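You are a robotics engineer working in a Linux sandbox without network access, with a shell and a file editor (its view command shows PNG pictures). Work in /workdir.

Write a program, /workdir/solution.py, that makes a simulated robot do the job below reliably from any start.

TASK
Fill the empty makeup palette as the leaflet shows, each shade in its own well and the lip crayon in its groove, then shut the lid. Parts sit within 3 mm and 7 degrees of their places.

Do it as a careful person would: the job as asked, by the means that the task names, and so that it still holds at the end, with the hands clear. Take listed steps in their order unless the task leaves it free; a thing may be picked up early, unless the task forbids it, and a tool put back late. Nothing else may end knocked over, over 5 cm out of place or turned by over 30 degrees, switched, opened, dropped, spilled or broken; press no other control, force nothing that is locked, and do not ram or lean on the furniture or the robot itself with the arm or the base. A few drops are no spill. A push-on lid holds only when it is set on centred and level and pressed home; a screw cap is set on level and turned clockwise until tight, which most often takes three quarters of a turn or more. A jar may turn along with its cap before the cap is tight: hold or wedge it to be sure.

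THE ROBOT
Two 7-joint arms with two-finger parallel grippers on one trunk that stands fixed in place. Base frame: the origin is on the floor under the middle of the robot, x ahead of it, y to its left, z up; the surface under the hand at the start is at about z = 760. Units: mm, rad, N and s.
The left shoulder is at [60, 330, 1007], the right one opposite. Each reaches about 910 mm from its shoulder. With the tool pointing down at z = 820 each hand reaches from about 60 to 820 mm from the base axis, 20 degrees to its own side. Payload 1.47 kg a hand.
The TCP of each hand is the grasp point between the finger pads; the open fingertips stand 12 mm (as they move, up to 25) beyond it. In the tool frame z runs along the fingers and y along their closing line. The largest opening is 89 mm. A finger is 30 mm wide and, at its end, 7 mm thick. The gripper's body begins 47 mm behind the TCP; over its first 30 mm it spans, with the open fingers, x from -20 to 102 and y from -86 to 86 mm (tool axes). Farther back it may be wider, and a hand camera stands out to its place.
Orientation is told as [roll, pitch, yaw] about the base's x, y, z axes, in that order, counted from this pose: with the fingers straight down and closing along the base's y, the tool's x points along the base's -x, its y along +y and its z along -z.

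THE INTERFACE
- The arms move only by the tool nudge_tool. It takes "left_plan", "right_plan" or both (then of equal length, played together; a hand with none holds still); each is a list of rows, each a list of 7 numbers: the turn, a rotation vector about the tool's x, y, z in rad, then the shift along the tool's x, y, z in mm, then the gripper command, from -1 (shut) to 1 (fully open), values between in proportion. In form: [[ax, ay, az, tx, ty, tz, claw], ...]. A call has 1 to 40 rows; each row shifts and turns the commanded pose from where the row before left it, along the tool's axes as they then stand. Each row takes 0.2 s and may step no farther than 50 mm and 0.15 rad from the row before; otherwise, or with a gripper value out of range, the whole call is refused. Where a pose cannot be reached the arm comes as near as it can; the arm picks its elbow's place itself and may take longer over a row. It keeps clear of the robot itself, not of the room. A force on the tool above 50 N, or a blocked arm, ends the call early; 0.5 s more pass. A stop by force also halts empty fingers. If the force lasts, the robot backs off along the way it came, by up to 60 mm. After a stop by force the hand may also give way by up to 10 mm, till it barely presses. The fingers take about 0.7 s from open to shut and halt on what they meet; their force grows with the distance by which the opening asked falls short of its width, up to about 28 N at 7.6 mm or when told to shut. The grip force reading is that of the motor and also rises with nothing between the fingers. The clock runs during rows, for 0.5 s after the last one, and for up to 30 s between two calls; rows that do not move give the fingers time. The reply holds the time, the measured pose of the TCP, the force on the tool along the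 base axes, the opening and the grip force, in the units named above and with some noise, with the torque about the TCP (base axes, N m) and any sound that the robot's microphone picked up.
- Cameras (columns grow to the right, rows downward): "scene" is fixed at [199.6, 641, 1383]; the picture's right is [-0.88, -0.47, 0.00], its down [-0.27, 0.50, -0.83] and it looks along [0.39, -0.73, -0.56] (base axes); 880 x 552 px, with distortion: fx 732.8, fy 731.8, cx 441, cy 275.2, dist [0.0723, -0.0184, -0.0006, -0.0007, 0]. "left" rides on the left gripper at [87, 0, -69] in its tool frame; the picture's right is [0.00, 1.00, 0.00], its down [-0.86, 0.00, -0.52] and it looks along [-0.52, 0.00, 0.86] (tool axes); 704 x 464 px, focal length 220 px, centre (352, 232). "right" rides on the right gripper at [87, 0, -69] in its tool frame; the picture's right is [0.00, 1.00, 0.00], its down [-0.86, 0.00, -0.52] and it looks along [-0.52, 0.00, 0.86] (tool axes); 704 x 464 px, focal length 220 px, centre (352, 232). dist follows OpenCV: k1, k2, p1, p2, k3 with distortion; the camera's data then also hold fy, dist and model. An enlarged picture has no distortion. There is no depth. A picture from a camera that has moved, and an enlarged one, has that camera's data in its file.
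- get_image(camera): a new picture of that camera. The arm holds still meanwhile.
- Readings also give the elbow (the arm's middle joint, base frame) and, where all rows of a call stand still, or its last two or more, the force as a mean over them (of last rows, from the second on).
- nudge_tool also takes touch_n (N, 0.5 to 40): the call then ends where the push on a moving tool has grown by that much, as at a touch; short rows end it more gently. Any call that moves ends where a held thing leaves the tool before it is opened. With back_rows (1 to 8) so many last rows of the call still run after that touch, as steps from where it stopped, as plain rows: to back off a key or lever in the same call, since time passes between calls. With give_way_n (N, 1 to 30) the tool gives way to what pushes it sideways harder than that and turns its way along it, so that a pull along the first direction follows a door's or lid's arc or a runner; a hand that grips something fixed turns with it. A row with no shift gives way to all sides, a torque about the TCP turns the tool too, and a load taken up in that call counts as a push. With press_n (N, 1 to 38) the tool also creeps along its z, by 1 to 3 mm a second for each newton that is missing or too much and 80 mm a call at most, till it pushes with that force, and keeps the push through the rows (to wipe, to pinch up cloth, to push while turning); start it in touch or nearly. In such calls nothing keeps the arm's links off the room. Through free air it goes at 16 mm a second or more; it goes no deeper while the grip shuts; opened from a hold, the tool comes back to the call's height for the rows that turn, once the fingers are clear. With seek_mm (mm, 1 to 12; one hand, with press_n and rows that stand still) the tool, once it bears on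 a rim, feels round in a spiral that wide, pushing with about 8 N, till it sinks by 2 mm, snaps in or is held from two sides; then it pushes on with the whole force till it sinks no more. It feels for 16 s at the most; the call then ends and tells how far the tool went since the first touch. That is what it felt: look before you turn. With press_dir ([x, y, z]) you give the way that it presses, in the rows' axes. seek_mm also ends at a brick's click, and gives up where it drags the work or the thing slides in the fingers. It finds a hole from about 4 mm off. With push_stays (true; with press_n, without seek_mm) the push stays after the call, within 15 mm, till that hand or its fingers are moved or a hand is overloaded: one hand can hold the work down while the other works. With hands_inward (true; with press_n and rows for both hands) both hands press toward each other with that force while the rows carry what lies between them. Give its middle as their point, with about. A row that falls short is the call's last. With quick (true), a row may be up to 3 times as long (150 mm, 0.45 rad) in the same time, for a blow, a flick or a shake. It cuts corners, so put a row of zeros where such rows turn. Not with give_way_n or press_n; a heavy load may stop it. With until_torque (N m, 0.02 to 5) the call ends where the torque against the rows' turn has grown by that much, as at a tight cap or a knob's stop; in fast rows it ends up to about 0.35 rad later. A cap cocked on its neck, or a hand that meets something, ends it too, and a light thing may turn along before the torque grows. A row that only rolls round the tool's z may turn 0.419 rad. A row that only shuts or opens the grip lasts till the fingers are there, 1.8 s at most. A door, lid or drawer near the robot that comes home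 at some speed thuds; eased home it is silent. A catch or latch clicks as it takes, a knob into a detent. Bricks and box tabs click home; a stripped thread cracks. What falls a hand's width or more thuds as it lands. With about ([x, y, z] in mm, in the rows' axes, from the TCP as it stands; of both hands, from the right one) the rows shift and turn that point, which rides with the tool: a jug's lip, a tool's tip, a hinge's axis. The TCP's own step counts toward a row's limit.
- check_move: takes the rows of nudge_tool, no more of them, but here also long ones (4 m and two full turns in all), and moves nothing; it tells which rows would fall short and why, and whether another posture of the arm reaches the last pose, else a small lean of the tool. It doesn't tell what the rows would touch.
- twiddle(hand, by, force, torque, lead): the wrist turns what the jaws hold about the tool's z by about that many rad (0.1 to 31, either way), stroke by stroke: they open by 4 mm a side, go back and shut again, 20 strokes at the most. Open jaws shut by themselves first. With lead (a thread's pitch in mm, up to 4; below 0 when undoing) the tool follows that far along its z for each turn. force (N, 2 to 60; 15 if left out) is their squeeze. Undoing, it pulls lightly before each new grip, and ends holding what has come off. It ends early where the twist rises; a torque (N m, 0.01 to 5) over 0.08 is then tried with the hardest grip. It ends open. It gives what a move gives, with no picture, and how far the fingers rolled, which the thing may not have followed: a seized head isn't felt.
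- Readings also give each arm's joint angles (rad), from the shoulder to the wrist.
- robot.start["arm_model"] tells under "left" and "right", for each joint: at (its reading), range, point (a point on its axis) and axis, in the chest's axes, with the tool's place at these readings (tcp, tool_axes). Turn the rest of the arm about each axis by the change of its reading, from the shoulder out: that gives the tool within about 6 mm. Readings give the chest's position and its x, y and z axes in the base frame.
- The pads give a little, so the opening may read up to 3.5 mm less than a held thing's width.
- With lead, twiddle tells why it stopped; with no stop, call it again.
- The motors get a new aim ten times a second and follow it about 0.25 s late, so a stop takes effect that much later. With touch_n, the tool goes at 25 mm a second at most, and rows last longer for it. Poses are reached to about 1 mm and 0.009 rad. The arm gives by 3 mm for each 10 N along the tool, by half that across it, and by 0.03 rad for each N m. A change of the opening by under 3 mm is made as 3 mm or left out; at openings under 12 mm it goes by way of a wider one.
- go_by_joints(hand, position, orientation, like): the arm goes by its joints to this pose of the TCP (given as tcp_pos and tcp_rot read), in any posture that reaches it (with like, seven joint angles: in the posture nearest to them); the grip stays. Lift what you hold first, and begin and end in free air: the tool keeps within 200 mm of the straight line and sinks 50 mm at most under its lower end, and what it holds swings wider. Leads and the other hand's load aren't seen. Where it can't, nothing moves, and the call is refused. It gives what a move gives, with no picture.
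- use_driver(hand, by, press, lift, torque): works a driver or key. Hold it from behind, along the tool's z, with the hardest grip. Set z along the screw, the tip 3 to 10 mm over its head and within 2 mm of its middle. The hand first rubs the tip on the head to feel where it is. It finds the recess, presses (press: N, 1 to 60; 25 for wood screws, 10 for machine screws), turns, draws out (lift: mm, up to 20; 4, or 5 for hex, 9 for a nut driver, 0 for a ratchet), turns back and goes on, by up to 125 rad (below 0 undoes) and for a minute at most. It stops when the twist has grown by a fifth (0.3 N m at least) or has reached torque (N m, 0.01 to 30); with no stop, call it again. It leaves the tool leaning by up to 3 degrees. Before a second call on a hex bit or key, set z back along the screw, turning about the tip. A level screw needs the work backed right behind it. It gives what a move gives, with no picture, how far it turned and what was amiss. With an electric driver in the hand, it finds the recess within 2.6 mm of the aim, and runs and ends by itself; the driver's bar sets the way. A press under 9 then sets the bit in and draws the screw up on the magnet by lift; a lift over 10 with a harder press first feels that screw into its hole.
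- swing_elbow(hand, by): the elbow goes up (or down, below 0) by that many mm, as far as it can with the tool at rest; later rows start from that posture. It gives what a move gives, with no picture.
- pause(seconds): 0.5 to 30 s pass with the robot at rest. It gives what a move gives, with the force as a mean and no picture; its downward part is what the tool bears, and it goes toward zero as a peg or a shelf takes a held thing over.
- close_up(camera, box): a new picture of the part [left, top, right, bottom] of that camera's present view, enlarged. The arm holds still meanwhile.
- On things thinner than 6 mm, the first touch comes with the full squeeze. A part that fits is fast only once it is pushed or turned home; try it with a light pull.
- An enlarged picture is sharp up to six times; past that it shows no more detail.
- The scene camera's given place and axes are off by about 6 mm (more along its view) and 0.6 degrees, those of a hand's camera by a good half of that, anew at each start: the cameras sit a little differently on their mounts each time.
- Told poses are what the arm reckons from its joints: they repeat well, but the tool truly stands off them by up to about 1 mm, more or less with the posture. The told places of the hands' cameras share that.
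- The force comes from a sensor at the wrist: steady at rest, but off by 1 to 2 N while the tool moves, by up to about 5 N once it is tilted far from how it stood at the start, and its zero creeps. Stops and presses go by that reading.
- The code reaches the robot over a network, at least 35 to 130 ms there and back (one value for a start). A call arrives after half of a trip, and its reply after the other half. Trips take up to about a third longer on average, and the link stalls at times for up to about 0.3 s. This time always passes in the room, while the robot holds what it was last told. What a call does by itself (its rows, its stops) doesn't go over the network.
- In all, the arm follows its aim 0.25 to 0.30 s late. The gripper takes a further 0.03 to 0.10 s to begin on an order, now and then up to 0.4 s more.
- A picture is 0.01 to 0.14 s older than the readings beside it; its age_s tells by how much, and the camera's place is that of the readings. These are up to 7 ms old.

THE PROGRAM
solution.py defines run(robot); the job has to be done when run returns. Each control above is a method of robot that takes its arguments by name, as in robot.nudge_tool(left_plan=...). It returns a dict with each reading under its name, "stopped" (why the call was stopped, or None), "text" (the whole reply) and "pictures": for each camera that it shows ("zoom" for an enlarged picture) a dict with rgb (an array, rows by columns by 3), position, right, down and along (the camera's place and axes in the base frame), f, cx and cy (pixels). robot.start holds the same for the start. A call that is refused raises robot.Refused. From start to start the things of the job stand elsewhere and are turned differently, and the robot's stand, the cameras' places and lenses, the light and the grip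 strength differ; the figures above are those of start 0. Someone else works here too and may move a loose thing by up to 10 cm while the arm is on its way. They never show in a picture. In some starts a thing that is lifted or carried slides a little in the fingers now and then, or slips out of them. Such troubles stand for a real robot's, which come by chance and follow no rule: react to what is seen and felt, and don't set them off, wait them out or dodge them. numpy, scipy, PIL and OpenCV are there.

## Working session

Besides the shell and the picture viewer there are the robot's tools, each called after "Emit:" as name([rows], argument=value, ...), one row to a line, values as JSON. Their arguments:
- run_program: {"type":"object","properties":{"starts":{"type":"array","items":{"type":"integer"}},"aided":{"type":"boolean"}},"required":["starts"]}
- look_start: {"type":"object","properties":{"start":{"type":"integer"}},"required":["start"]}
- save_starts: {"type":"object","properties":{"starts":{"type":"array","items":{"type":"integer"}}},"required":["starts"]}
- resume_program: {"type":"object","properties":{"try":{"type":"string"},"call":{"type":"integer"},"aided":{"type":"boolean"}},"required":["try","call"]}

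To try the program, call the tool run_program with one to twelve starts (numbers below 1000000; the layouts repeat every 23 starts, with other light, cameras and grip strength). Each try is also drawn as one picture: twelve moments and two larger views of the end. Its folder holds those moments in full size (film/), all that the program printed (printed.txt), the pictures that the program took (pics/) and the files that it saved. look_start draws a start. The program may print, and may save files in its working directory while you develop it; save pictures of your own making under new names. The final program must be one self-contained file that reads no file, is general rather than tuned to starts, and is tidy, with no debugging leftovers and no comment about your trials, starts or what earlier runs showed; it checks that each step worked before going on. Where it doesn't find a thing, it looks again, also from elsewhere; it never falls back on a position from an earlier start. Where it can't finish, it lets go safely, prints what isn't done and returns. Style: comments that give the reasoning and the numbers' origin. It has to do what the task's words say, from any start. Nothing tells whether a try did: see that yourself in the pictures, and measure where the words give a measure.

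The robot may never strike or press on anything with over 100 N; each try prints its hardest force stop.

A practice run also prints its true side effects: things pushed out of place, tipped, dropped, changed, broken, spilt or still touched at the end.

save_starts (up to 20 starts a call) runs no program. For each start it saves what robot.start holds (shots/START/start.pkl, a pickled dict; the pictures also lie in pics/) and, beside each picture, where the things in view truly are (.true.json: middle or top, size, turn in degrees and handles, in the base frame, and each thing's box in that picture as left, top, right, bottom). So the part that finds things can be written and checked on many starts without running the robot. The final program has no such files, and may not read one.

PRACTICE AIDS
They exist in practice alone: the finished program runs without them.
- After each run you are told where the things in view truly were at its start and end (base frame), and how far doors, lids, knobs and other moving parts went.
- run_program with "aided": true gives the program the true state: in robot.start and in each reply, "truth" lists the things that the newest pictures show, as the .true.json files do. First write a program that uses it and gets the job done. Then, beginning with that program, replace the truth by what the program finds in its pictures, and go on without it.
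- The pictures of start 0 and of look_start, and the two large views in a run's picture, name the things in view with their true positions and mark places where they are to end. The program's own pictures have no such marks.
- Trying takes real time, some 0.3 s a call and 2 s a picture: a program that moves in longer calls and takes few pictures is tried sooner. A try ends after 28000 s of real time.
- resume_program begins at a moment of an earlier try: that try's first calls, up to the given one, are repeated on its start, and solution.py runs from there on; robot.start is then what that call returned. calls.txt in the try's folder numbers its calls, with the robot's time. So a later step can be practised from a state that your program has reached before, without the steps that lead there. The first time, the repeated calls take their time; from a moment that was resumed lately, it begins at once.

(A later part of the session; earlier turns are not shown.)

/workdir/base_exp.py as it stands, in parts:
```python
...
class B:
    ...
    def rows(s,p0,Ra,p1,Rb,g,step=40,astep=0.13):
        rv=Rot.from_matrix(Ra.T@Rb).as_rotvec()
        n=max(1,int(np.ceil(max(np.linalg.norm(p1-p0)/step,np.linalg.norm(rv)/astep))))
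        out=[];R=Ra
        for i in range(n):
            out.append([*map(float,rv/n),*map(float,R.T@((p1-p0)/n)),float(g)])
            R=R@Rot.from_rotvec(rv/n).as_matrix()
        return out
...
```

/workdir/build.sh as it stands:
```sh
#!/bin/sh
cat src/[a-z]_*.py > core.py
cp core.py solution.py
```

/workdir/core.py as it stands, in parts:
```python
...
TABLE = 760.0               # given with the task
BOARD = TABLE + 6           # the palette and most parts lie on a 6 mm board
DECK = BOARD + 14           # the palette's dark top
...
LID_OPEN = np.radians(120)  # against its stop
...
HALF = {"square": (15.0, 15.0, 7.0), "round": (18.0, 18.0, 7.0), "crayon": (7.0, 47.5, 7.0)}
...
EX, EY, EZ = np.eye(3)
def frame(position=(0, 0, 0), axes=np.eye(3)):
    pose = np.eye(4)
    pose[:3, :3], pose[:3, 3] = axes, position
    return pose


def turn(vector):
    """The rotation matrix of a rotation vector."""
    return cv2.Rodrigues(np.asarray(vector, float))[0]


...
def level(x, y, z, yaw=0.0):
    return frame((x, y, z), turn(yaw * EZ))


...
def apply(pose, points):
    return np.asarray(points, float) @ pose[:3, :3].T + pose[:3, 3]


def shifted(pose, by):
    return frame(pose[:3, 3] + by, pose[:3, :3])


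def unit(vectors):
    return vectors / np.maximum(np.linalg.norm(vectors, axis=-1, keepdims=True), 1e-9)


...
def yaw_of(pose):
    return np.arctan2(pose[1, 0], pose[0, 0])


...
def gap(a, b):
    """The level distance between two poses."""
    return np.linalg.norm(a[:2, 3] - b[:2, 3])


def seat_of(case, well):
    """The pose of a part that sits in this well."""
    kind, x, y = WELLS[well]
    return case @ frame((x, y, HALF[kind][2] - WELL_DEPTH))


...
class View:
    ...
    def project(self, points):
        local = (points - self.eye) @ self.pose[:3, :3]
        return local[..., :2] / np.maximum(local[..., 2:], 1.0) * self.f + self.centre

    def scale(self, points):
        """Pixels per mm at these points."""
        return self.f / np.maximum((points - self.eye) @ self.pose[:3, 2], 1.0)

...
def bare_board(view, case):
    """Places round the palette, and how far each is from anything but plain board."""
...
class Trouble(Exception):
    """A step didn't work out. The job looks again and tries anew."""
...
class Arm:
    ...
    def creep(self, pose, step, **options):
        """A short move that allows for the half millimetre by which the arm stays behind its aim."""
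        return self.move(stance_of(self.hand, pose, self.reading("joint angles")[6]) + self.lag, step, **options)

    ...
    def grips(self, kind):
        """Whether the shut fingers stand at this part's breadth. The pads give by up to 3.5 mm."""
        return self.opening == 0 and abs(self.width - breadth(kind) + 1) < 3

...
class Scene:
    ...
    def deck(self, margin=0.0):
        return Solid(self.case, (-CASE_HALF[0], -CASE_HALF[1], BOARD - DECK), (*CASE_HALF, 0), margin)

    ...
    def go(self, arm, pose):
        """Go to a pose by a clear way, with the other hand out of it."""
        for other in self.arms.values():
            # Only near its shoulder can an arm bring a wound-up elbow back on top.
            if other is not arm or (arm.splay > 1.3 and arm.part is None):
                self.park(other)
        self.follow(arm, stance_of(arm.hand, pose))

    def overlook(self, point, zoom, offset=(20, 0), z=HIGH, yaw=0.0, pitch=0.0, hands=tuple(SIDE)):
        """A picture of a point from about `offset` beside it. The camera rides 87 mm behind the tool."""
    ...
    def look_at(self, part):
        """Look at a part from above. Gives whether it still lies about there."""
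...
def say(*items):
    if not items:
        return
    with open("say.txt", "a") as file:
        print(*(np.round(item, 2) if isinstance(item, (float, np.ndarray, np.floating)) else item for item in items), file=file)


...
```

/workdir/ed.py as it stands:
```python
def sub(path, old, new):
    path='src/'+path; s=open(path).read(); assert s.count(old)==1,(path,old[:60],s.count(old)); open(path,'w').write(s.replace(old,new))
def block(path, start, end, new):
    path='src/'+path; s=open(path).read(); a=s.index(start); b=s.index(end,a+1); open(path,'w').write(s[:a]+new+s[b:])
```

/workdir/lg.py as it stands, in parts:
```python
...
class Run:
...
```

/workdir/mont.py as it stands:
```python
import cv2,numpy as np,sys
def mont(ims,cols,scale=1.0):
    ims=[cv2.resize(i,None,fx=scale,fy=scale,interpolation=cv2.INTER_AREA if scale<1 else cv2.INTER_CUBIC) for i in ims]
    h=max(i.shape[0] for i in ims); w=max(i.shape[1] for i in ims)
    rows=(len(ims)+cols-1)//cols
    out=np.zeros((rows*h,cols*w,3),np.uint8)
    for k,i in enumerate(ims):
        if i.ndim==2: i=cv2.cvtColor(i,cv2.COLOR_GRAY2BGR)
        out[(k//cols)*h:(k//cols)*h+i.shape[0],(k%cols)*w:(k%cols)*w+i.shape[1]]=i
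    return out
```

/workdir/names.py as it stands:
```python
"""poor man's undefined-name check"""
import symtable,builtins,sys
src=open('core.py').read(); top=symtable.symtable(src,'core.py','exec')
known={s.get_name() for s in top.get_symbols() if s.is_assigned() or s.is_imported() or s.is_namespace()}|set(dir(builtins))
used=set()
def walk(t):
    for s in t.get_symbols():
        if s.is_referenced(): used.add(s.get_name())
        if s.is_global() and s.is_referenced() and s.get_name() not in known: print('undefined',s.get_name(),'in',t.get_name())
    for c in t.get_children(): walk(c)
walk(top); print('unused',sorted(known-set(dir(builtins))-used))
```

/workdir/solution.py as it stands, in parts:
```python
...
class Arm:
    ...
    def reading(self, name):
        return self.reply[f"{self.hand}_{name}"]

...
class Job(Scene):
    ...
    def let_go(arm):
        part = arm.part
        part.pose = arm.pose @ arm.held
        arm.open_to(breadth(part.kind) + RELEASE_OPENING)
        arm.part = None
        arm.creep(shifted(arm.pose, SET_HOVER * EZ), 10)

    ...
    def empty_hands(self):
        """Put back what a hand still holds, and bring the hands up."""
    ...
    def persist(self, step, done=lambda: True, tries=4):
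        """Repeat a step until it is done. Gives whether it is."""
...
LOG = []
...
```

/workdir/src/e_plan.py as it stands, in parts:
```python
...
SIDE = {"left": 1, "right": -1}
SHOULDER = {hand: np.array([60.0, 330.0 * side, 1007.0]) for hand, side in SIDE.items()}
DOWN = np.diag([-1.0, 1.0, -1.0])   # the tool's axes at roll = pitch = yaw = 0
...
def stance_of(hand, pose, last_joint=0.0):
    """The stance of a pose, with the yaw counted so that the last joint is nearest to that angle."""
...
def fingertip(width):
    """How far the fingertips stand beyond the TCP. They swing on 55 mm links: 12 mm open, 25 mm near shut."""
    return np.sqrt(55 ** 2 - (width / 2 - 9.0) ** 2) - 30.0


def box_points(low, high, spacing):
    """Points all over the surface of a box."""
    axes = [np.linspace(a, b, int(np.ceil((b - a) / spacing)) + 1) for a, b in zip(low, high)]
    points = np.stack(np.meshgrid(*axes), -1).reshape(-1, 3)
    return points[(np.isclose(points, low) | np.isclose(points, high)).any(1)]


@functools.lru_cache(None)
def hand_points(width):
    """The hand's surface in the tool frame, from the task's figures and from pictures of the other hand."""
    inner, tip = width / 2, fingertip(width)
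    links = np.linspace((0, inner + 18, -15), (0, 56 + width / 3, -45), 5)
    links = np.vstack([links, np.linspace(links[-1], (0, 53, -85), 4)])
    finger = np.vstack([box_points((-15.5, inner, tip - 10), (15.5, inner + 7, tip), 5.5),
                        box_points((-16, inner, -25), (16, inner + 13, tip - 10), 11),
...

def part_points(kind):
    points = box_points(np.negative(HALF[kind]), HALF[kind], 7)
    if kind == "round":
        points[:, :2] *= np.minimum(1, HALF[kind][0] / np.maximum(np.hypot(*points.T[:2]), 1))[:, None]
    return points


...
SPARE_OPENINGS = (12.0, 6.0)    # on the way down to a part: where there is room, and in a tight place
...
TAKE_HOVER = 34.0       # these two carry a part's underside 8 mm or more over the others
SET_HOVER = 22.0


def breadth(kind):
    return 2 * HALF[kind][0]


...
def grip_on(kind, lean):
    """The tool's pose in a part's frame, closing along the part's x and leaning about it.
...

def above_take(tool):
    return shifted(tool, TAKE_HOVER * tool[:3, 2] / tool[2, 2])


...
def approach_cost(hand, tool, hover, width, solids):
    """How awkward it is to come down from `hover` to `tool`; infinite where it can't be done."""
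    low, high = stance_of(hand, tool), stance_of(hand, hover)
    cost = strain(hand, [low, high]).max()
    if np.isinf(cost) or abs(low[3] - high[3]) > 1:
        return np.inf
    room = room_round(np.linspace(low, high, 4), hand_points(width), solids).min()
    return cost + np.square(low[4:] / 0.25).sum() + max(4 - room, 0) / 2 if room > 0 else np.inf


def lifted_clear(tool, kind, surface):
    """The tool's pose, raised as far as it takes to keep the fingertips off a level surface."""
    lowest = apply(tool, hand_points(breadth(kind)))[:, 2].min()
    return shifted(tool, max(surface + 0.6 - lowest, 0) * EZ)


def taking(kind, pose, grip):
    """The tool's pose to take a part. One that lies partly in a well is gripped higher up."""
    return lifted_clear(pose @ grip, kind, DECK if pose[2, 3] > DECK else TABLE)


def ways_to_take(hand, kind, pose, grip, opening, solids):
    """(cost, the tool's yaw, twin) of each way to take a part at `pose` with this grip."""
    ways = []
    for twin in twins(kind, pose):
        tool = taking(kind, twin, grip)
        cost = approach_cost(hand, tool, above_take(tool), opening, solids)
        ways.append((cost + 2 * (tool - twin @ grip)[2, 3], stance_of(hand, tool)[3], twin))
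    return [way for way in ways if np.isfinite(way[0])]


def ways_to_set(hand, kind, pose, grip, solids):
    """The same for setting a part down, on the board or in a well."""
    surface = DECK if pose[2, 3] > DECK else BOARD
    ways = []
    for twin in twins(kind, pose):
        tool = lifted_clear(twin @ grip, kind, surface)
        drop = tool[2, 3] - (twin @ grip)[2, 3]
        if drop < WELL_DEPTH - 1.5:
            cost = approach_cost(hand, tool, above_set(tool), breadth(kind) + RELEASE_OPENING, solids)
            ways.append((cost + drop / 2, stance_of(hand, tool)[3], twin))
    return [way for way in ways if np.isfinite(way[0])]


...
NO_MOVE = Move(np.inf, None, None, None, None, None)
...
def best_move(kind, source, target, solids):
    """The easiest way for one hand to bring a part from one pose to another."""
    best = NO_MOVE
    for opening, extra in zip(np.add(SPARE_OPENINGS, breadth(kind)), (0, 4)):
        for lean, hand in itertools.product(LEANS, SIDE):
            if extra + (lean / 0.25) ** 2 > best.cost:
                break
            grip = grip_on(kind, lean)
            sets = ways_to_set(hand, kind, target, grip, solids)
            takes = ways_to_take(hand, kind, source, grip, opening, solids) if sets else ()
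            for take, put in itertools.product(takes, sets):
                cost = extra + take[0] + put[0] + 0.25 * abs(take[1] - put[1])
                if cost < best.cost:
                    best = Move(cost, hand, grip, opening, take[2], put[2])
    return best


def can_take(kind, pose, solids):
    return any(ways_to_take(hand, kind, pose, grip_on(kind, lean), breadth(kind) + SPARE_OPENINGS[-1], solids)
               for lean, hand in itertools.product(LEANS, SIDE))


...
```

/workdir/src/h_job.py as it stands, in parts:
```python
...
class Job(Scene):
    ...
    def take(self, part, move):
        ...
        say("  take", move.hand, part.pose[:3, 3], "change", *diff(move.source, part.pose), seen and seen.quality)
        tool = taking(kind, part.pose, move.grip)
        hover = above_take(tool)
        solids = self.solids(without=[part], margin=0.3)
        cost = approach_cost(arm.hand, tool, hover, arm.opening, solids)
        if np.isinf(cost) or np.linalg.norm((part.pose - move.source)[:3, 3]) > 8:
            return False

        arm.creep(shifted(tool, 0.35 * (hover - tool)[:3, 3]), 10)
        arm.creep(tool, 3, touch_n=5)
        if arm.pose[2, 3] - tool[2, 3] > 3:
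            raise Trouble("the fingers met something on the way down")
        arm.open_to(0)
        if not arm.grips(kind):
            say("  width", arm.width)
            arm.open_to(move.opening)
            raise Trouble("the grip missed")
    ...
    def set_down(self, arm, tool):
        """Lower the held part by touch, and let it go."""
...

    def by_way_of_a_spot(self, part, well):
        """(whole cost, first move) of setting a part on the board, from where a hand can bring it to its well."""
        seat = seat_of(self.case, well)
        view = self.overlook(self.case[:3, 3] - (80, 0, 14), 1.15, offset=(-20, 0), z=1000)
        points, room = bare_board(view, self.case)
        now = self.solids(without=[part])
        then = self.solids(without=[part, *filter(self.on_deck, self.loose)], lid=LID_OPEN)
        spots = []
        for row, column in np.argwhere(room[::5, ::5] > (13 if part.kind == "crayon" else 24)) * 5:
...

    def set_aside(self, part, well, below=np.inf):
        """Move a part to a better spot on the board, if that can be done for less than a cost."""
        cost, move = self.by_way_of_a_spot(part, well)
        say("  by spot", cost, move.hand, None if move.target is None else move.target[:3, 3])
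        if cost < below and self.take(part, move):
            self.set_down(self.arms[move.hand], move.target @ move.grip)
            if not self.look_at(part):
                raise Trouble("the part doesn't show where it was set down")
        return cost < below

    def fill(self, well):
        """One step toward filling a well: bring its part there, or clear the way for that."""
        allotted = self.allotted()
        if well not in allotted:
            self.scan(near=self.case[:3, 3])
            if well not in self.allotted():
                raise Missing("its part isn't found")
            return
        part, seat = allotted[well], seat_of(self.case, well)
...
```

View /workdir/t_76.png

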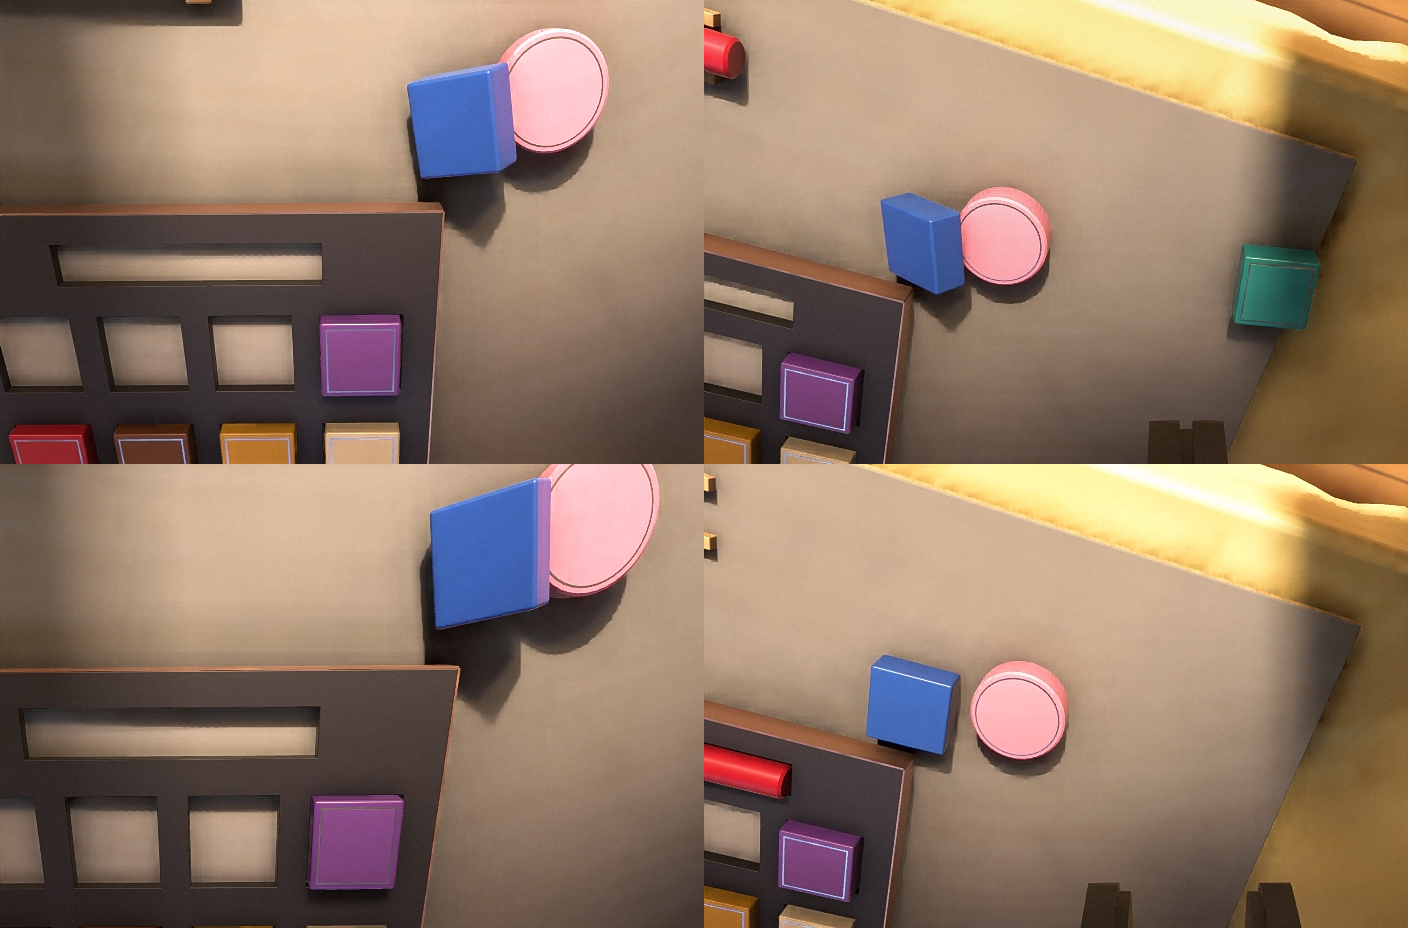

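```bash
cd /workdir && cp -r src src_v51 && cat ed.py && cat dev.py | head -30 && cat > e1.py <<'E'
from ed import *
# ---- planning
sub('src/e_plan.py','''def above_take(tool):''','''def deep_grip(kind, lean):
    """A grip at any lean, with the fingertips 2 mm short of the planes of the faces they point at."""
    axes = turn(lean * EX) @ turn(np.pi / 2 * EZ) @ DOWN
    tips = np.sign(axes[:, 2].round(3)) * (np.subtract(HALF[kind], 2) - 15.5 * np.abs(axes[:, 0]))
    return frame(tips - fingertip(breadth(kind)) * axes[:, 2], axes)


def plain_grips(kind):
    """(least cost, grip) for a part that lies face up."""
    return [((lean / 0.25) ** 2, grip_on(kind, lean)) for lean in (0, -0.12, 0.12, -0.24, 0.24, -0.36, 0.36, -0.5, 0.5)]


def turning_grips(kind):
    """The same for a tumbled pan: square to each face, and aslant on each edge.

    Held on an edge, it is turned by a quarter as the tool goes from a lean of 35 degrees on the camera's
    side to one of 55 on the other. Both leave 23 mm under the hand's back.
    """
    return [(0, deep_grip(kind, np.radians(90 * face + lean))) for lean in (0, 35) for face in range(4)]


def rolled(kind, pose, quarters):
    """A pan that lies face up at this pose, after so many quarter turns in place."""
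    rise = (HALF[kind][1] - HALF[kind][2]) * (quarters % 2)
    return shifted(pose, rise * EZ) @ frame(axes=turn(quarters * np.pi / 2 * EX))


def above_take(tool):''')
sub('src/e_plan.py','''    low, high = stance_of(hand, tool), stance_of(hand, hover)
    cost =''','''    # Leaning farther, the hand's back would come down among the parts, or the wrist would have to flip.
    outward = tool[:2, 2] @ unit(tool[:2, 3] - SHOULDER[hand][:2])
    if tool[2, 2] > -0.55 or tool[2, 0] < -0.6 or abs(outward) > 0.62:
        return np.inf
    low, high = stance_of(hand, tool), stance_of(hand, hover)
    cost =''')
block('src/e_plan.py','def lifted_clear(','def ways_to_take(','''def underside(kind, pose):
    """The height of a part's lowest point."""
    return apply(pose, part_points(kind))[:, 2].min()


def holding(kind, pose, grip):
    """The tool's pose on a part, raised as far as it takes to keep the fingertips off the board or the deck."""
    bottom = underside(kind, pose)
    surface = DECK if bottom > BOARD + 4 else max(bottom, TABLE)
    lowest = apply(pose @ grip, hand_points(breadth(kind)))[:, 2].min()
    return shifted(pose @ grip, max(surface + 0.6 - lowest, 0) * EZ)


''')
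E
grep -n "lifted_clear\|taking(\|LEANS" src/*.py
```

```text
def sub(path, old, new):
    path='src/'+path; s=open(path).read(); assert s.count(old)==1,(path,old[:60],s.count(old)); open(path,'w').write(s.replace(old,new))
def block(path, start, end, new):
    path='src/'+path; s=open(path).read(); a=s.index(start); b=s.index(end,a+1); open(path,'w').write(s[:a]+new+s[b:])
import json,glob,cv2,numpy as np
from mont import mont
def load(f):
    j=json.load(open(f[:-4]+'.json')); p={k:(np.array(v,float) if isinstance(v,list) else v) for k,v in j.items()}
    p['rgb']=cv2.imread(f)[:,:,::-1].copy(); return p
def proj(p,X):
    d=np.asarray(X,float)-p['position']
    z=d@p['along']; return np.stack([p['cx']+p['f']*(d@p['right'])/z,p['cy']+p['f']*(d@p['down'])/z],-1)
def ortho(p,x0,x1,y0,y1,z,res):
    xs=np.arange(x1,x0,-res); ys=np.arange(y1,y0,-res)
    X=np.stack([*np.meshgrid(xs,ys,indexing='ij'),np.full((len(xs),len(ys)),z)],-1)
    uv=(proj(p,X)-0.5).astype(np.float32)
    return cv2.remap(p['rgb'],uv[...,0],uv[...,1],cv2.INTER_LINEAR)
def save(im,f='v/a.png'): cv2.imwrite(f,im[:,:,::-1] if im.ndim==3 else im)
import pickle
def data(s):
    return pickle.load(open(sorted(glob.glob(f'runs/*_start{s}/data.pkl'))[-1],'rb'))
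def label(im,t):
    im=np.ascontiguousarray(im); cv2.putText(im,str(t),(4,22),0,0.8,(255,255,0),2); return im
def overlay(view,matches,pose,k=2):
    im=cv2.resize(view.rgb.astype(np.uint8),None,fx=k,fy=k,interpolation=cv2.INTER_CUBIC)
    from core import apply
    p=view.project(apply(pose,matches.points))
    for a,b,f in zip(p,matches.pixels,matches.found):
        if not np.isfinite(a).all() or abs(a).max()>5000: continue
        cv2.circle(im,tuple(np.round((a+.5)*k-.5).astype(int).tolist()),1,(0,255,0) if f else (255,0,255),-1)
        if f: cv2.circle(im,tuple(np.round((b+.5)*k-.5).astype(int).tolist()),1,(255,255,0),-1)
    return im[::-1,::-1].copy()
src/e_plan.py:250:def lifted_clear(tool, kind, surface):
src/e_plan.py:256:def taking(kind, pose, grip):
src/e_plan.py:258:    return lifted_clear(pose @ grip, kind, DECK if pose[2, 3] > DECK else TABLE)
src/e_plan.py:265:        tool = taking(kind, twin, grip)
src/e_plan.py:276:        tool = lifted_clear(twin @ grip, kind, surface)
src/e_plan.py:286:LEANS = (0, -0.12, 0.12, -0.24, 0.24, -0.36, 0.36, -0.5, 0.5)
src/e_plan.py:293:        for lean, hand in itertools.product(LEANS, SIDE):
src/e_plan.py:308:               for lean, hand in itertools.product(LEANS, SIDE))
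src/h_job.py:36:        lookout = above_take(taking(kind, move.source, move.grip))
src/h_job.py:54:        tool = taking(kind, part.pose, move.grip)
src/h_job.py:128:            lowest = lifted_clear(tool, kind, seat[2, 3] + WELL_DEPTH - HALF[kind][2])
```

```bash
cd /workdir && cat > e1.py <<'E'
from ed import *
sub('e_plan.py','''def above_take(tool):''','''def deep_grip(kind, lean):
    """A grip at any lean, with the fingertips 2 mm short of the planes of the faces they point at."""
    axes = turn(lean * EX) @ turn(np.pi / 2 * EZ) @ DOWN
    tips = np.sign(axes[:, 2].round(3)) * (np.subtract(HALF[kind], 2) - 15.5 * np.abs(axes[:, 0]))
    return frame(tips - fingertip(breadth(kind)) * axes[:, 2], axes)


def plain_grips(kind):
    """(the least it costs, grip) for each grip on a part that lies face up."""
    return [((lean / 0.25) ** 2, grip_on(kind, lean)) for lean in LEANS]


def turning_grips(kind):
    """The same for a tumbled pan: square to each face, and aslant on each edge.

    Held on an edge, it turns by a quarter as the tool goes from a lean of 35 degrees on the camera's side
    to one of 55 on the other. Both leave 23 mm under the hand's back.
    """
    return [(0, deep_grip(kind, np.radians(90 * face + lean))) for lean in (0, 35) for face in range(4)]


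def rolled(kind, pose, quarters):
    """A pan that lies face up at this pose, after so many quarter turns in place."""
    rise = (HALF[kind][1] - HALF[kind][2]) * (quarters % 2)
    return shifted(pose, rise * EZ) @ frame(axes=turn(quarters * np.pi / 2 * EX))


def above_take(tool):''')
sub('e_plan.py','''SET_HOVER = 22.0
''','''SET_HOVER = 22.0
LEANS = (0, -0.12, 0.12, -0.24, 0.24, -0.36, 0.36, -0.5, 0.5)
''')
sub('e_plan.py','''    low, high = stance_of(hand, tool), stance_of(hand, hover)
    cost =''','''    # Leaning farther, the hand's back would come down among the parts, or the wrist would have to flip.
    outward = tool[:2, 2] @ unit(tool[:2, 3] - SHOULDER[hand][:2])
    if tool[2, 2] > -0.55 or tool[2, 0] < -0.6 or abs(outward) > 0.62:
        return np.inf
    low, high = stance_of(hand, tool), stance_of(hand, hover)
    cost =''')
block('e_plan.py','def taking(','def ways_to_take(','''def holding(kind, pose, grip):
    """The tool's pose on a part. One that lies wholly or partly in a well is gripped higher up."""
    underside = apply(pose, part_points(kind))[:, 2].min()
    return lifted_clear(pose @ grip, kind, DECK if underside > BOARD + 6 else max(underside, TABLE))


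''')
sub('e_plan.py','''        tool = taking(kind, twin, grip)''','''        tool = holding(kind, twin, grip)''')
sub('e_plan.py','''    surface = DECK if pose[2, 3] > DECK else BOARD
''','')
sub('e_plan.py','''lifted_clear(twin @ grip, kind, surface)''','''holding(kind, twin, grip)''')
block('e_plan.py','''LEANS = (0, -0.12, 0.12, -0.24, 0.24, -0.36, 0.36, -0.5, 0.5)


def best_move''','            sets = ways','''

def best_move(kind, source, target, solids, grips=plain_grips):
    """The easiest way for one hand to bring a part from one pose to another."""
    best = NO_MOVE
    for opening, extra in zip(np.add(SPARE_OPENINGS, breadth(kind)), (0, 4)):
        for (least, grip), hand in itertools.product(grips(kind), SIDE):
            if extra + least > best.cost:
                break
''')
sub('e_plan.py','''    return any(ways_to_take(hand, kind, pose, grip_on(kind, lean), breadth(kind) + SPARE_OPENINGS[-1], solids)
               for lean, hand in itertools.product(LEANS, SIDE))''','''    return any(ways_to_take(hand, kind, pose, grip, breadth(kind) + SPARE_OPENINGS[-1], solids)
               for (_, grip), hand in itertools.product(plain_grips(kind), SIDE))''')
sub('e_plan.py','''def part_points(kind):
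    points = box_points(np.negative(HALF[kind]), HALF[kind], 7)
    if kind == "round":
        points[:, :2] *= np.minimum(1, HALF[kind][0] / np.maximum(np.hypot(*points.T[:2]), 1))[:, None]
    return points''','''@functools.lru_cache(None)
def part_points(kind):
    points = box_points(np.negative(HALF[kind]), HALF[kind], 7)
    if kind != "square":
        across = [0, 1] if kind == "round" else [0, 2]
        points[:, across] *= np.minimum(1, HALF[kind][0] / np.maximum(np.hypot(*points.T[across]), 1))[:, None]
    return points''')
# ---- job
sub('h_job.py','''above_take(taking(kind, move.source, move.grip))''','''above_take(holding(kind, move.source, move.grip))''')
block('h_job.py','''        tool = taking(kind, part.pose, move.grip)''','''        arm.creep(shifted(tool, 0.35''','''        return np.linalg.norm((part.pose - move.source)[:3, 3]) < 8 and self.pick_up(part, move)

    def pick_up(self, part, move):
        """Come down from just above a part, grip it and lift it. Gives False if there is no room for that."""
        arm, kind = self.arms[move.hand], part.kind
        tool = holding(kind, part.pose, move.grip)
        hover = above_take(tool)
        solids = self.solids(without=[part], margin=0.3)
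        if np.isinf(approach_cost(arm.hand, tool, hover, arm.opening, solids)):
            return False
''')
block('h_job.py','''    def by_way_of_a_spot(''','''    def set_aside(''','''    def free_spots(self, part, bound_for):
        """Up to 40 different poses on bare board for a part. Roomy ones near its way and the robot come first."""
        view = self.overlook(self.case[:3, 3] - (80, 0, 14), 1.15, offset=(-20, 0), z=1000)
        points, room = bare_board(view, self.case)
        spots = []
        for row, column in np.argwhere(room[::5, ::5] > (13 if part.kind == "crayon" else 24)) * 5:
            for yaw in (0, np.pi / 4, np.pi / 2, -np.pi / 4) if part.kind == "crayon" else (0,):
                pose = level(*points[row, column, :2], BOARD + 7, yaw)
                line = apply(pose, np.outer(np.linspace(-1, 1, 7) * (HALF[part.kind][1] - HALF[part.kind][0]), EY))
                cells = np.clip(((line - points[0, 0])[:, :2] / 2).round().astype(int), 0, np.subtract(room.shape, 1))
                if room[tuple(cells.T)].min() > 13:
                    way = gap(pose, part.pose) + gap(pose, bound_for)
                    spots.append((way / 100 + (pose[0, 3] - self.case[0, 3] + abs(pose[1, 3]) / 2) / 50
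                                  - min(room[row, column], 35) / 5, pose))
        chosen = []
        for _, pose in sorted(spots, key=lambda spot: spot[0]):
            if len(chosen) < 40 and all(gap(pose, c) > 25 or abs(yaw_of(pose) - yaw_of(c)) > 0.1 for c in chosen):
                chosen.append(pose)
        return chosen

    def by_way_of_a_spot(self, part, well):
        """(whole cost, first move) of setting a part on the board, from where a hand can bring it to its well."""
        seat = seat_of(self.case, well)
        now = self.solids(without=[part])
        then = self.solids(without=[part, *filter(self.on_deck, self.loose)], lid=LID_OPEN)
        best = (np.inf, NO_MOVE)
        for tried, pose in enumerate(self.free_spots(part, seat)):
            if best[0] < 3 or (tried >= 10 and np.isfinite(best[0])):
                break
            second = best_move(part.kind, pose, seat, then)
            if second.cost < best[0]:
                first = best_move(part.kind, part.pose, pose, now)
                if first.cost + second.cost < best[0]:
                    best = (first.cost + second.cost, first)
        return best

''')
sub('h_job.py','''    def fill(self, well):''','''    def place_to_roll(self, part, solids):
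        """A pan's poses face up, on edge and face down on a spot where a hand can lean to both sides."""
        best = (np.inf, None)
        for tried, spot in enumerate(self.free_spots(part, part.pose)):
            if tried >= 6 and np.isfinite(best[0]):
                break
            for yaw in np.arange(8) * np.pi / 4:
                stages = [rolled(part.kind, spot @ level(0, 0, 0, yaw), quarters) for quarters in range(3)]
                cost = tried / 2
                for lower, higher in zip(stages, stages[1:]):
                    if cost < best[0]:
                        cost += best_move(part.kind, higher, lower, solids, turning_grips).cost
                if cost < best[0]:
                    best = (cost, stages)
        if best[1] is None:
            raise Trouble("there is no room to turn a pan over")
        return best[1]

    def turn_over(self, part):
        """Turn a tumbled pan face up, a quarter turn at a time."""
        self.handled = part
        solids = self.solids(without=[part])
        stages = self.place_to_roll(part, solids)
        while stages:
            moves = [best_move(part.kind, part.pose, stage, solids, turning_grips) for stage in stages]
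            left = np.argmin([move.cost + 25 * quarters for quarters, move in enumerate(moves)])
            move, stages = moves[left], stages[:left]
            if move is NO_MOVE:
                raise Trouble("a tumbled pan can't be reached")
            arm, part.pose = self.arms[move.hand], move.source
            say("  roll", left, move.cost, move.hand, stance_of(move.hand, move.source @ move.grip), stance_of(move.hand, move.target @ move.grip))
            arm.opening = move.opening
            self.go(arm, above_take(holding(part.kind, part.pose, move.grip)))
            self.pick_up(part, move)
            self.set_down(arm, move.target @ move.grip)
        if not self.look_at(part):
            raise Trouble("the pan doesn't show face up")

    def fill(self, well):''')
E
python3 e1.py && ./build.sh && python3 names.py; sed -n '/^Move = /,/^def can_take/p' src/e_plan.py; cat t_w.py | head -40
```

```text
unused []
Move = collections.namedtuple("Move", "cost hand grip opening source target")
NO_MOVE = Move(np.inf, None, None, None, None, None)


def best_move(kind, source, target, solids, grips=plain_grips):
    """The easiest way for one hand to bring a part from one pose to another."""
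    best = NO_MOVE
    for opening, extra in zip(np.add(SPARE_OPENINGS, breadth(kind)), (0, 4)):
        for (least, grip), hand in itertools.product(grips(kind), SIDE):
            if extra + least > best.cost:
                break
            sets = ways_to_set(hand, kind, target, grip, solids)
            takes = ways_to_take(hand, kind, source, grip, opening, solids) if sets else ()
            for take, put in itertools.product(takes, sets):
                cost = extra + take[0] + put[0] + 0.25 * abs(take[1] - put[1])
                if cost < best.cost:
                    best = Move(cost, hand, grip, opening, take[2], put[2])
    return best


def can_take(kind, pose, solids):
import core,sys
from core import *
from truth import truth
from multiprocessing import Pool
np.set_printoptions(suppress=True,precision=0,linewidth=200)
def layout(s):
    T=truth(s); c=[t for t in T if t['name']=='refill case'][0]; b=[t for t in T if t['name']=='project board'][0]['centre']
    case=level(*c['centre'][:2],DECK,np.radians(c['yaw']+90)); parts=[]
    for t in T:
        k={'eyeshadow refill':'square','blush refill':'round','lip crayon':'crayon'}.get(t['name'])
        if k: parts.append(Part(k,level(*t['centre'],np.radians(t['yaw']+90)),None,t['tilt']))
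    leaf=frame((b[0]+183,b[1]-77,822),turn((LEAFLET_LEAN-np.pi/2)*EY))
    return case,parts,leaf,b
def job(s):
    case,parts,leaf,b=layout(s); edge=b[0]-167
    sc=Scene.__new__(Scene); sc.case=case; sc.leaflet=leaf; sc.lid=LID_OPEN; sc.seated={}; sc.loose=list(parts); row=[]
    for w,p in enumerate(parts):
        S=sc.solids(without=[p]); m=best_move(p.kind,p.pose,seat_of(case,w),S)
        if m.hand is None: row.append('      --      ')
        else:
            tool=taking(p.kind,m.source,m.grip); held=inverse(tool)@m.source
            up=shifted(tool,TAKE_HOVER*EZ); ok=np.isfinite(approach_cost(m.hand,tool,up,breadth(p.kind),sc.solids(without=[p],margin=0.3)))
            a=stance_of(m.hand,up if ok else above_take(tool)); g=stance_of(m.hand,above_set(m.target@m.grip))
            pts=np.vstack([hand_points(breadth(p.kind)),apply(held,part_points(p.kind))])
            r=find_route(m.hand,a,g,pts,sc.solids(without=[p],margin=4))
            if r is None: row.append('   noroute    ')
            else:
                P=np.array([(q@held)[:3,3] for q in poses_of(np.array([a,*r]))])
                row.append(f"{' ' if ok else '!'}{p.pose[0,3]-edge:3.0f}>{P[:,0].min()-edge:3.0f} z{P[:,2].max()-773:3.0f} ")
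        sc.loose.remove(p); sc.seated[w]=p
    return f'{s:2d} '+''.join(row)
if __name__=='__main__':
    for x in Pool(2).imap(job,range(23)): print(x,flush=True)
```

```bash
cd /workdir && cat > x_gather.py <<'E'


# ---- experiment: make tumbled pans and photograph them ----
def _survey(job, part, well, tag):
    place = part.pose[:3, 3]
    for offset in ((20, 0), (-70, 0), (60, 130), (60, -130)):
        view = job.overlook(place, 3.3, offset)
        if offset == (20, 0):
            near = [t for t in view.info["truth"] if "refill" in t["name"] and "case" not in t["name"]]
        LOG.append(dict(what="tumbled", view=view.info, kind=part.kind, pose=part.pose.copy(), well=well, tag=tag,
                        shade=job.shades[well], colours=list(part.colours), case=job.case))


def _shift(job, part, target, grips=turning_grips):
    move = best_move(part.kind, part.pose, target, job.solids(without=[part]), grips)
    if move is NO_MOVE:
        raise Trouble("no move")
    arm, part.pose = job.arms[move.hand], move.source
    say("  roll", move.cost, move.hand, stance_of(move.hand, move.source @ move.grip), stance_of(move.hand, move.target @ move.grip))
    arm.opening = move.opening
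    job.go(arm, above_take(holding(part.kind, part.pose, move.grip)))
    say("   joints", arm.reading("joint angles"))
    job.pick_up(part, move)
    return arm, move


def _experiment(job):
    import time
    for step in (job.find_case, job.calibrate_cameras, job.read_leaflet, job.find_lid, job.scan):
        job.persist(step)
    rng = np.random.default_rng(int(job.case[0, 3] * 100))
    allotted = job.allotted()
    drops = [(-64, -80), (-64, 0), (-64, 80), (0, 116), (0, -116), (-11, 67), (-11, -17), (-30, -85), (20, 25), (-46, 40)]
    for n, well in enumerate(rng.permutation([0, 8, 9, 2, *rng.choice([1, 3, 4, 5, 6, 7], 2, replace=False)])):
        part = allotted[well]
        try:
            job.look_at(part)
            t = time.process_time()
            stages = job.place_to_roll(part, job.solids(without=[part]))
            say("well", well, stages[0][:3, 3], yaw_of(stages[0]), time.process_time() - t)
            if best_move(part.kind, part.pose, stages[1], job.solids(without=[part]), turning_grips) is NO_MOVE:
                arm, move = _shift(job, part, stages[0], plain_grips)
                job.set_down(arm, move.target @ move.grip)
            for tag, stage in (("edge", stages[1]), ("down", stages[2])):
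                arm, move = _shift(job, part, stage)
                job.set_down(arm, move.target @ move.grip)
                say("   joints", arm.reading("joint angles"))
                _survey(job, part, well, tag)
            spot = np.add(drops[(3 * n + int(job.case[0, 3])) % 10], rng.uniform(-4, 4, 2))
            target = job.case @ level(*spot, 28, rng.uniform(0, 6)) @ frame(axes=turn(np.pi * EX))
            arm, move = _shift(job, part, target)
            job.go(arm, move.target @ move.grip)
            job.let_go(arm)
            part.pose = shifted(part.pose, -20 * EZ)
            _survey(job, part, well, "drop")
        except Trouble as trouble:
            say("TROUBLE", trouble)
            job.empty_hands()


Job.run = _experiment
E
./build.sh && cat x_gather.py >> solution.py && python3 -c "import ast;ast.parse(open('solution.py').read())"
```

```text
(no output)
```

Emit:
run_program(starts=[88,72], aided=true)

```text
start 88: the program ran to its end; ended at 1131 s after 691 calls; force stops 0; side effects: none; picture: runs/052_start88/film.png
truly, at the start (base frame, mm): refill case middle [587.0, -70.0, 773.0], turned -90.0 degrees; eyeshadow refill middle [460.0, 14.0, 773.0], turned -148.0 degrees; eyeshadow refill middle [507.0, 89.0, 773.0], turned 42.0 degrees; eyeshadow refill middle [496.0, -274.0, 773.0], turned -18.0 degrees; eyeshadow refill middle [465.0, 185.0, 773.0], turned 163.0 degrees; eyeshadow refill middle [470.0, -66.0, 773.0], turned 103.0 degrees; eyeshadow refill middle [523.0, 207.0, 771.0], turned -87.0 degrees; eyeshadow refill middle [406.0, 77.0, 770.0], turned -82.0 degrees; eyeshadow refill middle [505.0, -221.0, 773.0], turned -155.0 degrees; blush refill middle [638.0, 193.0, 773.0], turned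 117.0 degrees; blush refill middle [690.0, -333.0, 772.0], turned 148.0 degrees; lip crayon middle [464.0, -134.0, 773.0], turned 30.0 degrees; bangle middle [606.0, 348.0, 765.0], turned -124.0 degrees; project board middle [552.0, -70.0, 765.0], turned -90.0 degrees; refill case lid middle [696.0, -70.0, 833.0], turned to 120.0 degrees (shut 0.0, open 120.0); brush washing bowl middle [761.0, 315.0, 789.0], turned -8.0 degrees
truly, at the end (base frame, mm): refill case middle [587.0, -70.0, 773.0], turned -90.0 degrees; eyeshadow refill middle [559.0, -157.0, 787.0], turned -159.0 degrees; eyeshadow refill middle [540.0, -27.0, 787.0], turned -10.0 degrees; eyeshadow refill middle [593.0, 91.0, 773.0], turned -7.0 degrees; eyeshadow refill middle [465.0, 185.0, 773.0], turned 163.0 degrees; eyeshadow refill middle [470.0, -66.0, 773.0], turned 103.0 degrees; eyeshadow refill middle [523.0, 207.0, 771.0], turned -87.0 degrees; eyeshadow refill middle [574.0, -85.0, 787.0], turned 8.0 degrees; eyeshadow refill middle [505.0, -221.0, 773.0], turned -155.0 degrees; blush refill middle [480.0, 29.0, 773.0], turned -146.0 degrees; blush refill middle [621.0, -308.0, 773.0], turned -58.0 degrees; lip crayon middle [464.0, -134.0, 773.0], turned 30.0 degrees; bangle middle [606.0, 348.0, 765.0], turned -124.0 degrees; swatch card middle [715.0, -510.0, 760.0], turned -84.0 degrees; brush washing bowl middle [761.0, 315.0, 789.0], turned -8.0 degrees
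truly, parts that move: refill case lid turns from 0 (shut) to 120 (open) degrees: 120 at the start, 120 to 120 on the way, 120 at the end; mirror head turns from 0 (shut) to 180 (open) degrees: 0 at the start, 0 to 0 on the way, 0 at the end; mirror light knob turns from 0 (shut) to 120 (open) degrees: 0 at the start, 0 to 0 on the way, 0 at the end; palette lid turns from 0 (shut) to 135 (open) degrees: -0 at the start, -0 to -0 on the way, -0 at the end

start 72: the program ran to its end; ended at 1540 s after 917 calls; force stops 0; side effects: none; picture: runs/052_start72/film.png
truly, at the start (base frame, mm): refill case middle [637.0, 30.0, 773.0], turned -90.0 degrees; eyeshadow refill middle [457.0, -83.0, 771.0], turned 58.0 degrees; eyeshadow refill middle [461.0, 209.0, 772.0], turned -117.0 degrees; eyeshadow refill middle [587.0, -259.0, 770.0], turned 38.0 degrees; eyeshadow refill middle [641.0, 218.0, 773.0], turned -1.0 degrees; eyeshadow refill middle [484.0, -132.0, 773.0], turned -89.0 degrees; eyeshadow refill middle [502.0, 271.0, 773.0], turned -82.0 degrees; eyeshadow refill middle [680.0, 278.0, 773.0], turned -112.0 degrees; eyeshadow refill middle [521.0, -211.0, 773.0], turned -138.0 degrees; blush refill middle [531.0, 174.0, 773.0], turned 167.0 degrees; blush refill middle [715.0, -134.0, 773.0], turned 7.0 degrees; lip crayon middle [475.0, 94.0, 773.0], turned -93.0 degrees; project board middle [602.0, 30.0, 765.0], turned -90.0 degrees; refill case lid middle [746.0, 30.0, 833.0], turned to 120.0 degrees (shut 0.0, open 120.0)
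truly, at the end (base frame, mm): refill case middle [637.0, 30.0, 773.0], turned -90.0 degrees; eyeshadow refill middle [598.0, 64.0, 787.0], turned -108.0 degrees; eyeshadow refill middle [460.0, 209.0, 771.0], turned -116.0 degrees; eyeshadow refill middle [513.0, 97.0, 773.0], turned 159.0 degrees; eyeshadow refill middle [641.0, 218.0, 773.0], turned -1.0 degrees; eyeshadow refill middle [484.0, -132.0, 773.0], turned -89.0 degrees; eyeshadow refill middle [608.0, -56.0, 787.0], turned 144.0 degrees; eyeshadow refill middle [680.0, 278.0, 773.0], turned -112.0 degrees; eyeshadow refill middle [635.0, 161.0, 781.0], turned -144.0 degrees; blush refill middle [508.0, -56.0, 773.0], turned 121.0 degrees; blush refill middle [616.0, 13.0, 787.0], turned -173.0 degrees; lip crayon middle [475.0, 94.0, 773.0], turned -93.0 degrees; bangle middle [640.0, 452.0, 765.0], turned -68.0 degrees; swatch card middle [765.0, -410.0, 760.0], turned -84.0 degrees
truly, parts that move: refill case lid turns from 0 (shut) to 120 (open) degrees: 120 at the start, 120 to 120 on the way, 120 at the end; mirror light knob turns from 0 (shut) to 120 (open) degrees: 0 at the start, 0 to 0 on the way, 0 at the end; mirror head turns from 0 (shut) to 180 (open) degrees: 0 at the start, 0 to 0 on the way, 0 at the end; palette lid turns from 0 (shut) to 135 (open) degrees: -0 at the start, -0 to -0 on the way, -0 at the end
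```

```bash
cd /workdir; cut -c1-190 runs/052_start88/say.txt | head -70; grep -h "TROUBLE\|short\|stop" runs/052*/say.txt | cut -c1-200
cat > t_tu.py <<'E'
from lg import *
import sys
def cut(v,p,h=75):
    im=v.rgb.astype(np.uint8); k=h/ (32*v.scale(p)); c=v.project(p)
    M=np.array([[k,0,h-k*c[0]],[0,k,h-k*c[1]]]); return cv2.warpAffine(im,M,(2*h,2*h))
def sets(name):
    r=Run(name); E=[e for e in r.log if e['what']=='tumbled']
    return r,[E[i:i+4] for i in range(0,len(E),4)]
def true_of(e):
    T=[t for t in e['view']['truth'] if t['name'] in('eyeshadow refill','blush refill')]
    return min(T,key=lambda t:np.linalg.norm(np.array(t['centre'])-e['pose'][:3,3]))
if __name__=='__main__':
    r,S=sets(sys.argv[1]); rows=[]
    for s in S:
        t=true_of(s[0]); print(s[0]['well'],s[0]['tag'],s[0]['pose'][:3,3],t['centre'],t.get('tilt'))
        rows.append(np.hstack([cut(r.view(e),np.array(t['centre'],float)) for e in s]))
    if len(rows)%2: rows.append(rows[0]*0)
    n=len(rows)//2
    cv2.imwrite('t_tu.png',np.hstack([np.vstack(rows[:n]),np.vstack(rows[n:])])[...,::-1])
E
python3 t_tu.py 052_start72
```

```text
  calibrated 0.87
  leaflet 1.0 [148.59 -76.2   41.79]
  lid seen 120.32 0.93
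  round done {0: 0.07, 1: 0.11, 2: 0.12, 3: 0.06, 4: 0.26, 5: 0.07, 6: 0.15, 7: 0.09, 8: 0.19, 9: 0.07, 10: 0.0} 11
well 0 [457.01 120.06 773.  ] 0.79 3.78
  roll 20.59 right [451.57  27.51 794.56  -4.14  -0.81  -0.51] [472.46 104.62 797.1   -3.93   0.43   0.43]
   joints [1.365, 0.829, -0.316, 1.454, -0.559, 1.461, 2.32]
  down [0.14 1.08 1.  ] [-1.2, -1.4, 3.6]
   joints [0.45, 0.703, 0.209, 1.571, 0.545, 1.059, 1.087]
  roll 20.62 right [440.05 138.14 795.99  -3.93  -0.68  -0.68] [466.8  110.27 797.1   -3.93   0.43   0.43]
   joints [1.625, 1.117, -0.665, 1.115, -0.279, 1.44, 2.042]
  down [0.6  0.83 0.5 ] [-0.6, -0.8, 3.1]
   joints [0.51, 0.691, 0.15, 1.58, 0.595, 1.063, 1.072]
  roll 0.11 right [457.61 120.93 793.24  -0.79   0.     0.  ] [ 560.46 -158.25  827.67   -1.22    0.      0.  ]
   joints [0.981, 0.597, -0.162, 1.628, 0.117, 0.927, -1.576]
well 9 [ 557.01 -269.94  773.  ] 0.0 13.5
  roll 12.06 right [ 685.38 -332.85  797.83   -3.14   -0.     -0.6 ] [ 557.01 -291.55  796.76   -4.71    0.61   -0.  ]
   joints [0.141, 0.417, -0.056, 2.178, 0.618, -0.058, -0.532]
  down [0.19 1.15 0.14] [-0.4, -0.1, 0.1]
   joints [0.105, 0.401, -0.272, 2.037, 0.866, 1.026, 0.836]
  roll 20.71 right [ 557.36 -247.18  796.91   -1.58   -0.61   -0.  ] [ 557.01 -282.7   794.61   -1.57    0.96    0.  ]
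   joints [0.522, 0.487, -0.099, 1.838, -0.559, 1.155, -0.822]
  down [-0.51  0.5  -0.21] [-0.5, -0.6, 0.0]
   joints [-0.431, 0.545, 0.192, 1.958, 0.913, 1.176, -2.429]
  roll 0.0 right [ 556.47 -269.43  792.09   -2.88    0.      0.  ] [ 520.7  -150.79  827.26   -2.88    0.     -0.  ]
   joints [0.136, 0.29, -0.016, 2.101, 0.014, 0.75, -0.157]
  width 0.0
TROUBLE the grip missed
well 2 [ 447.01 -269.94  773.  ] 0.0 3.23
  roll 19.85 right [ 498.84 -258.52  797.06   -5.06   -0.9     0.24] [ 447.01 -291.78  797.1    -4.71    0.61   -0.  ]
   joints [0.792, 0.698, -0.309, 1.632, -0.431, 1.534, 2.574]
  down [-0.31 -0.82  0.3 ] [-0.2, -0.2, 1.1]
   joints [0.176, 0.113, -0.36, 2.438, 0.845, 0.929, 0.744]
  roll 20.62 right [ 446.86 -246.65  795.29   -4.72   -0.96   -0.  ] [ 447.01 -283.78  797.1    -4.71    0.61   -0.  ]
   joints [0.859, 0.48, -0.173, 1.986, -0.62, 1.421, 2.592]
  down [ 0.39 -0.22 -1.  ] [-0.4, -0.5, 0.1]
   joints [0.304, 0.119, -0.464, 2.442, 0.873, 0.925, 0.749]
  roll 0.08 right [ 447.41 -270.13  791.74   -4.71    0.01   -0.  ] [584.22  45.06 827.67  -5.03  -0.     0.  ]
   joints [0.342, -0.021, -0.188, 2.517, -0.005, 0.641, 1.723]
well 6 [457.01  40.06 773.  ] 0.0 3.9
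  roll 14.46 left [416.27  78.93 793.99   0.12  -0.12   0.7 ] [457.01  18.22 797.1    1.57   0.61  -0.  ]
   joints [0.257, 0.614, 0.157, 1.655, 0.281, 1.499, -2.717]
  down [-0.31 -0.12  0.5 ] [-0.1, 0.5, 0.9]
   joints [0.99, 0.661, -0.187, 1.587, -0.295, 1.379, -0.63]
  roll 20.71 left [456.69  64.05 795.35   1.57  -0.96  -0.  ] [457.01  26.22 797.1    1.57   0.61  -0.  ]
   joints [0.447, 0.239, -0.316, 2.393, 1.393, 1.045, -2.531]
  down [-0.71 -0.62  1.6 ] [-0.7, 0.7, -0.1]
   joints [1.176, 0.668, -0.428, 1.637, -0.171, 1.33, -0.719]
  roll 0.02 left [456.32  39.46 794.3    1.57   0.    -0.  ] [574.77 -88.31 827.67   1.65  -0.    -0.  ]
   joints [0.494, 0.265, 0.145, 2.142, -0.061, 0.738, -0.897]
well 1 [457.01  60.06 773.  ] 0.0 4.07
  roll 20.58 right [496.42 100.85 794.04  -3.97  -0.71  -0.63] [457.01  38.22 797.1   -4.71   0.61  -0.  ]
   joints [1.311, 1.007, -0.274, 1.136, -0.628, 1.473, 2.157]
  down [-0.31  0.68  0.9 ] [-0.5, -0.4, 0.5]
   joints [0.161, 0.363, 0.52, 2.21, 0.923, 0.394, 1.36]
  roll 20.73 left [456.53  82.6  797.96   4.72  -0.61  -0.  ] [457.01  43.96 794.85   4.71   0.96   0.  ]
   joints [0.089, 0.127, 0.241, 2.405, 1.009, 0.665, 1.059]
  down [ 0.89 -0.26 -0.85] [-0.6, 0.6, -0.7]
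   joints [0.883, 0.859, 0.023, 1.365, -0.559, 1.731, 2.621]
  roll 0.08 right [457.98  59.8  791.79  -4.72  -0.     0.  ] [538.3  -28.65 827.67  -5.05   0.    -0.  ]
   joints [1.033, 0.469, -0.284, 1.857, 0.168, 0.836, 2.241]
well 8 [457.01  90.06 773.  ] 0.0 18.13
  roll 20.64 left [638.09 205.67 793.85   1.58  -0.96   0.01] [457.01  68.45 796.76   1.57   0.61  -0.  ]
   joints [-0.141, 0.724, -0.054, 1.606, 1.019, 1.309, -2.306]
  down [-0.41  0.65 -0.76] [-0.2, 0.3, -1.1]
   joints [1.056, 0.552, -0.321, 1.799, -0.293, 1.251, -0.677]
  roll 20.85 left [456.92 112.32 795.7    4.7   -0.62   0.  ] [457.01  77.3  794.61   4.71   0.96   0.  ]
   joints [0.082, 0.113, 0.162, 2.421, 0.995, 0.717, 0.99]
  down [-0.01 -0.9  -0.71] [-0.1, 0.8, -0.9]
   joints [0.834, 0.771, 0.035, 1.52, -0.583, 1.663, 2.635]
TROUBLE the grip missed
5 edge [567.76 229.55 779.7 ] [568.0, 229.0, 781.0] 90
5 down [567.33 229.75 773.3 ] [567.0, 229.0, 773.0] 180
5 drop [608.47 -55.3  787.73] [608.0, -56.0, 787.0] 180
8 edge [536.88 109.74 784.34] [537.0, 106.0, 784.0] 90
8 down [538.06 109.46 774.34] [539.0, 110.0, 773.0] 180
8 drop [571.66 -51.96 785.14] [608.0, -56.0, 787.0] 180
7 edge [ 557.54 -170.85  782.92] [559.0, -172.0, 781.0] 90
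7 down [ 557.49 -170.5   774.72] [556.0, -169.0, 773.0] 180
7 drop [634.81 142.83 789.83] [635.0, 161.0, 781.0] 155
9 edge [ 556.71 -130.98  784.31] [558.0, -132.0, 784.0] 90
9 down [ 557.68 -130.74  773.66] [557.0, -130.0, 773.0] 180
9 drop [620.77  12.94 789.44] [616.0, 13.0, 787.0] 180
0 edge [527.97  29.58 781.45] [528.0, 28.0, 781.0] 90
0 down [526.68  28.9  774.37] [527.0, 31.0, 773.0] 180
0 drop [593.91  68.35 787.33] [598.0, 64.0, 787.0] 180
2 edge [ 507.2  -200.82  780.35] [508.0, -204.0, 781.0] 90
2 down [ 508.15 -200.85  775.9 ] [509.0, -202.0, 773.0] 180
2 drop [569.2  109.8  786.33] [598.0, 64.0, 787.0] 180
```

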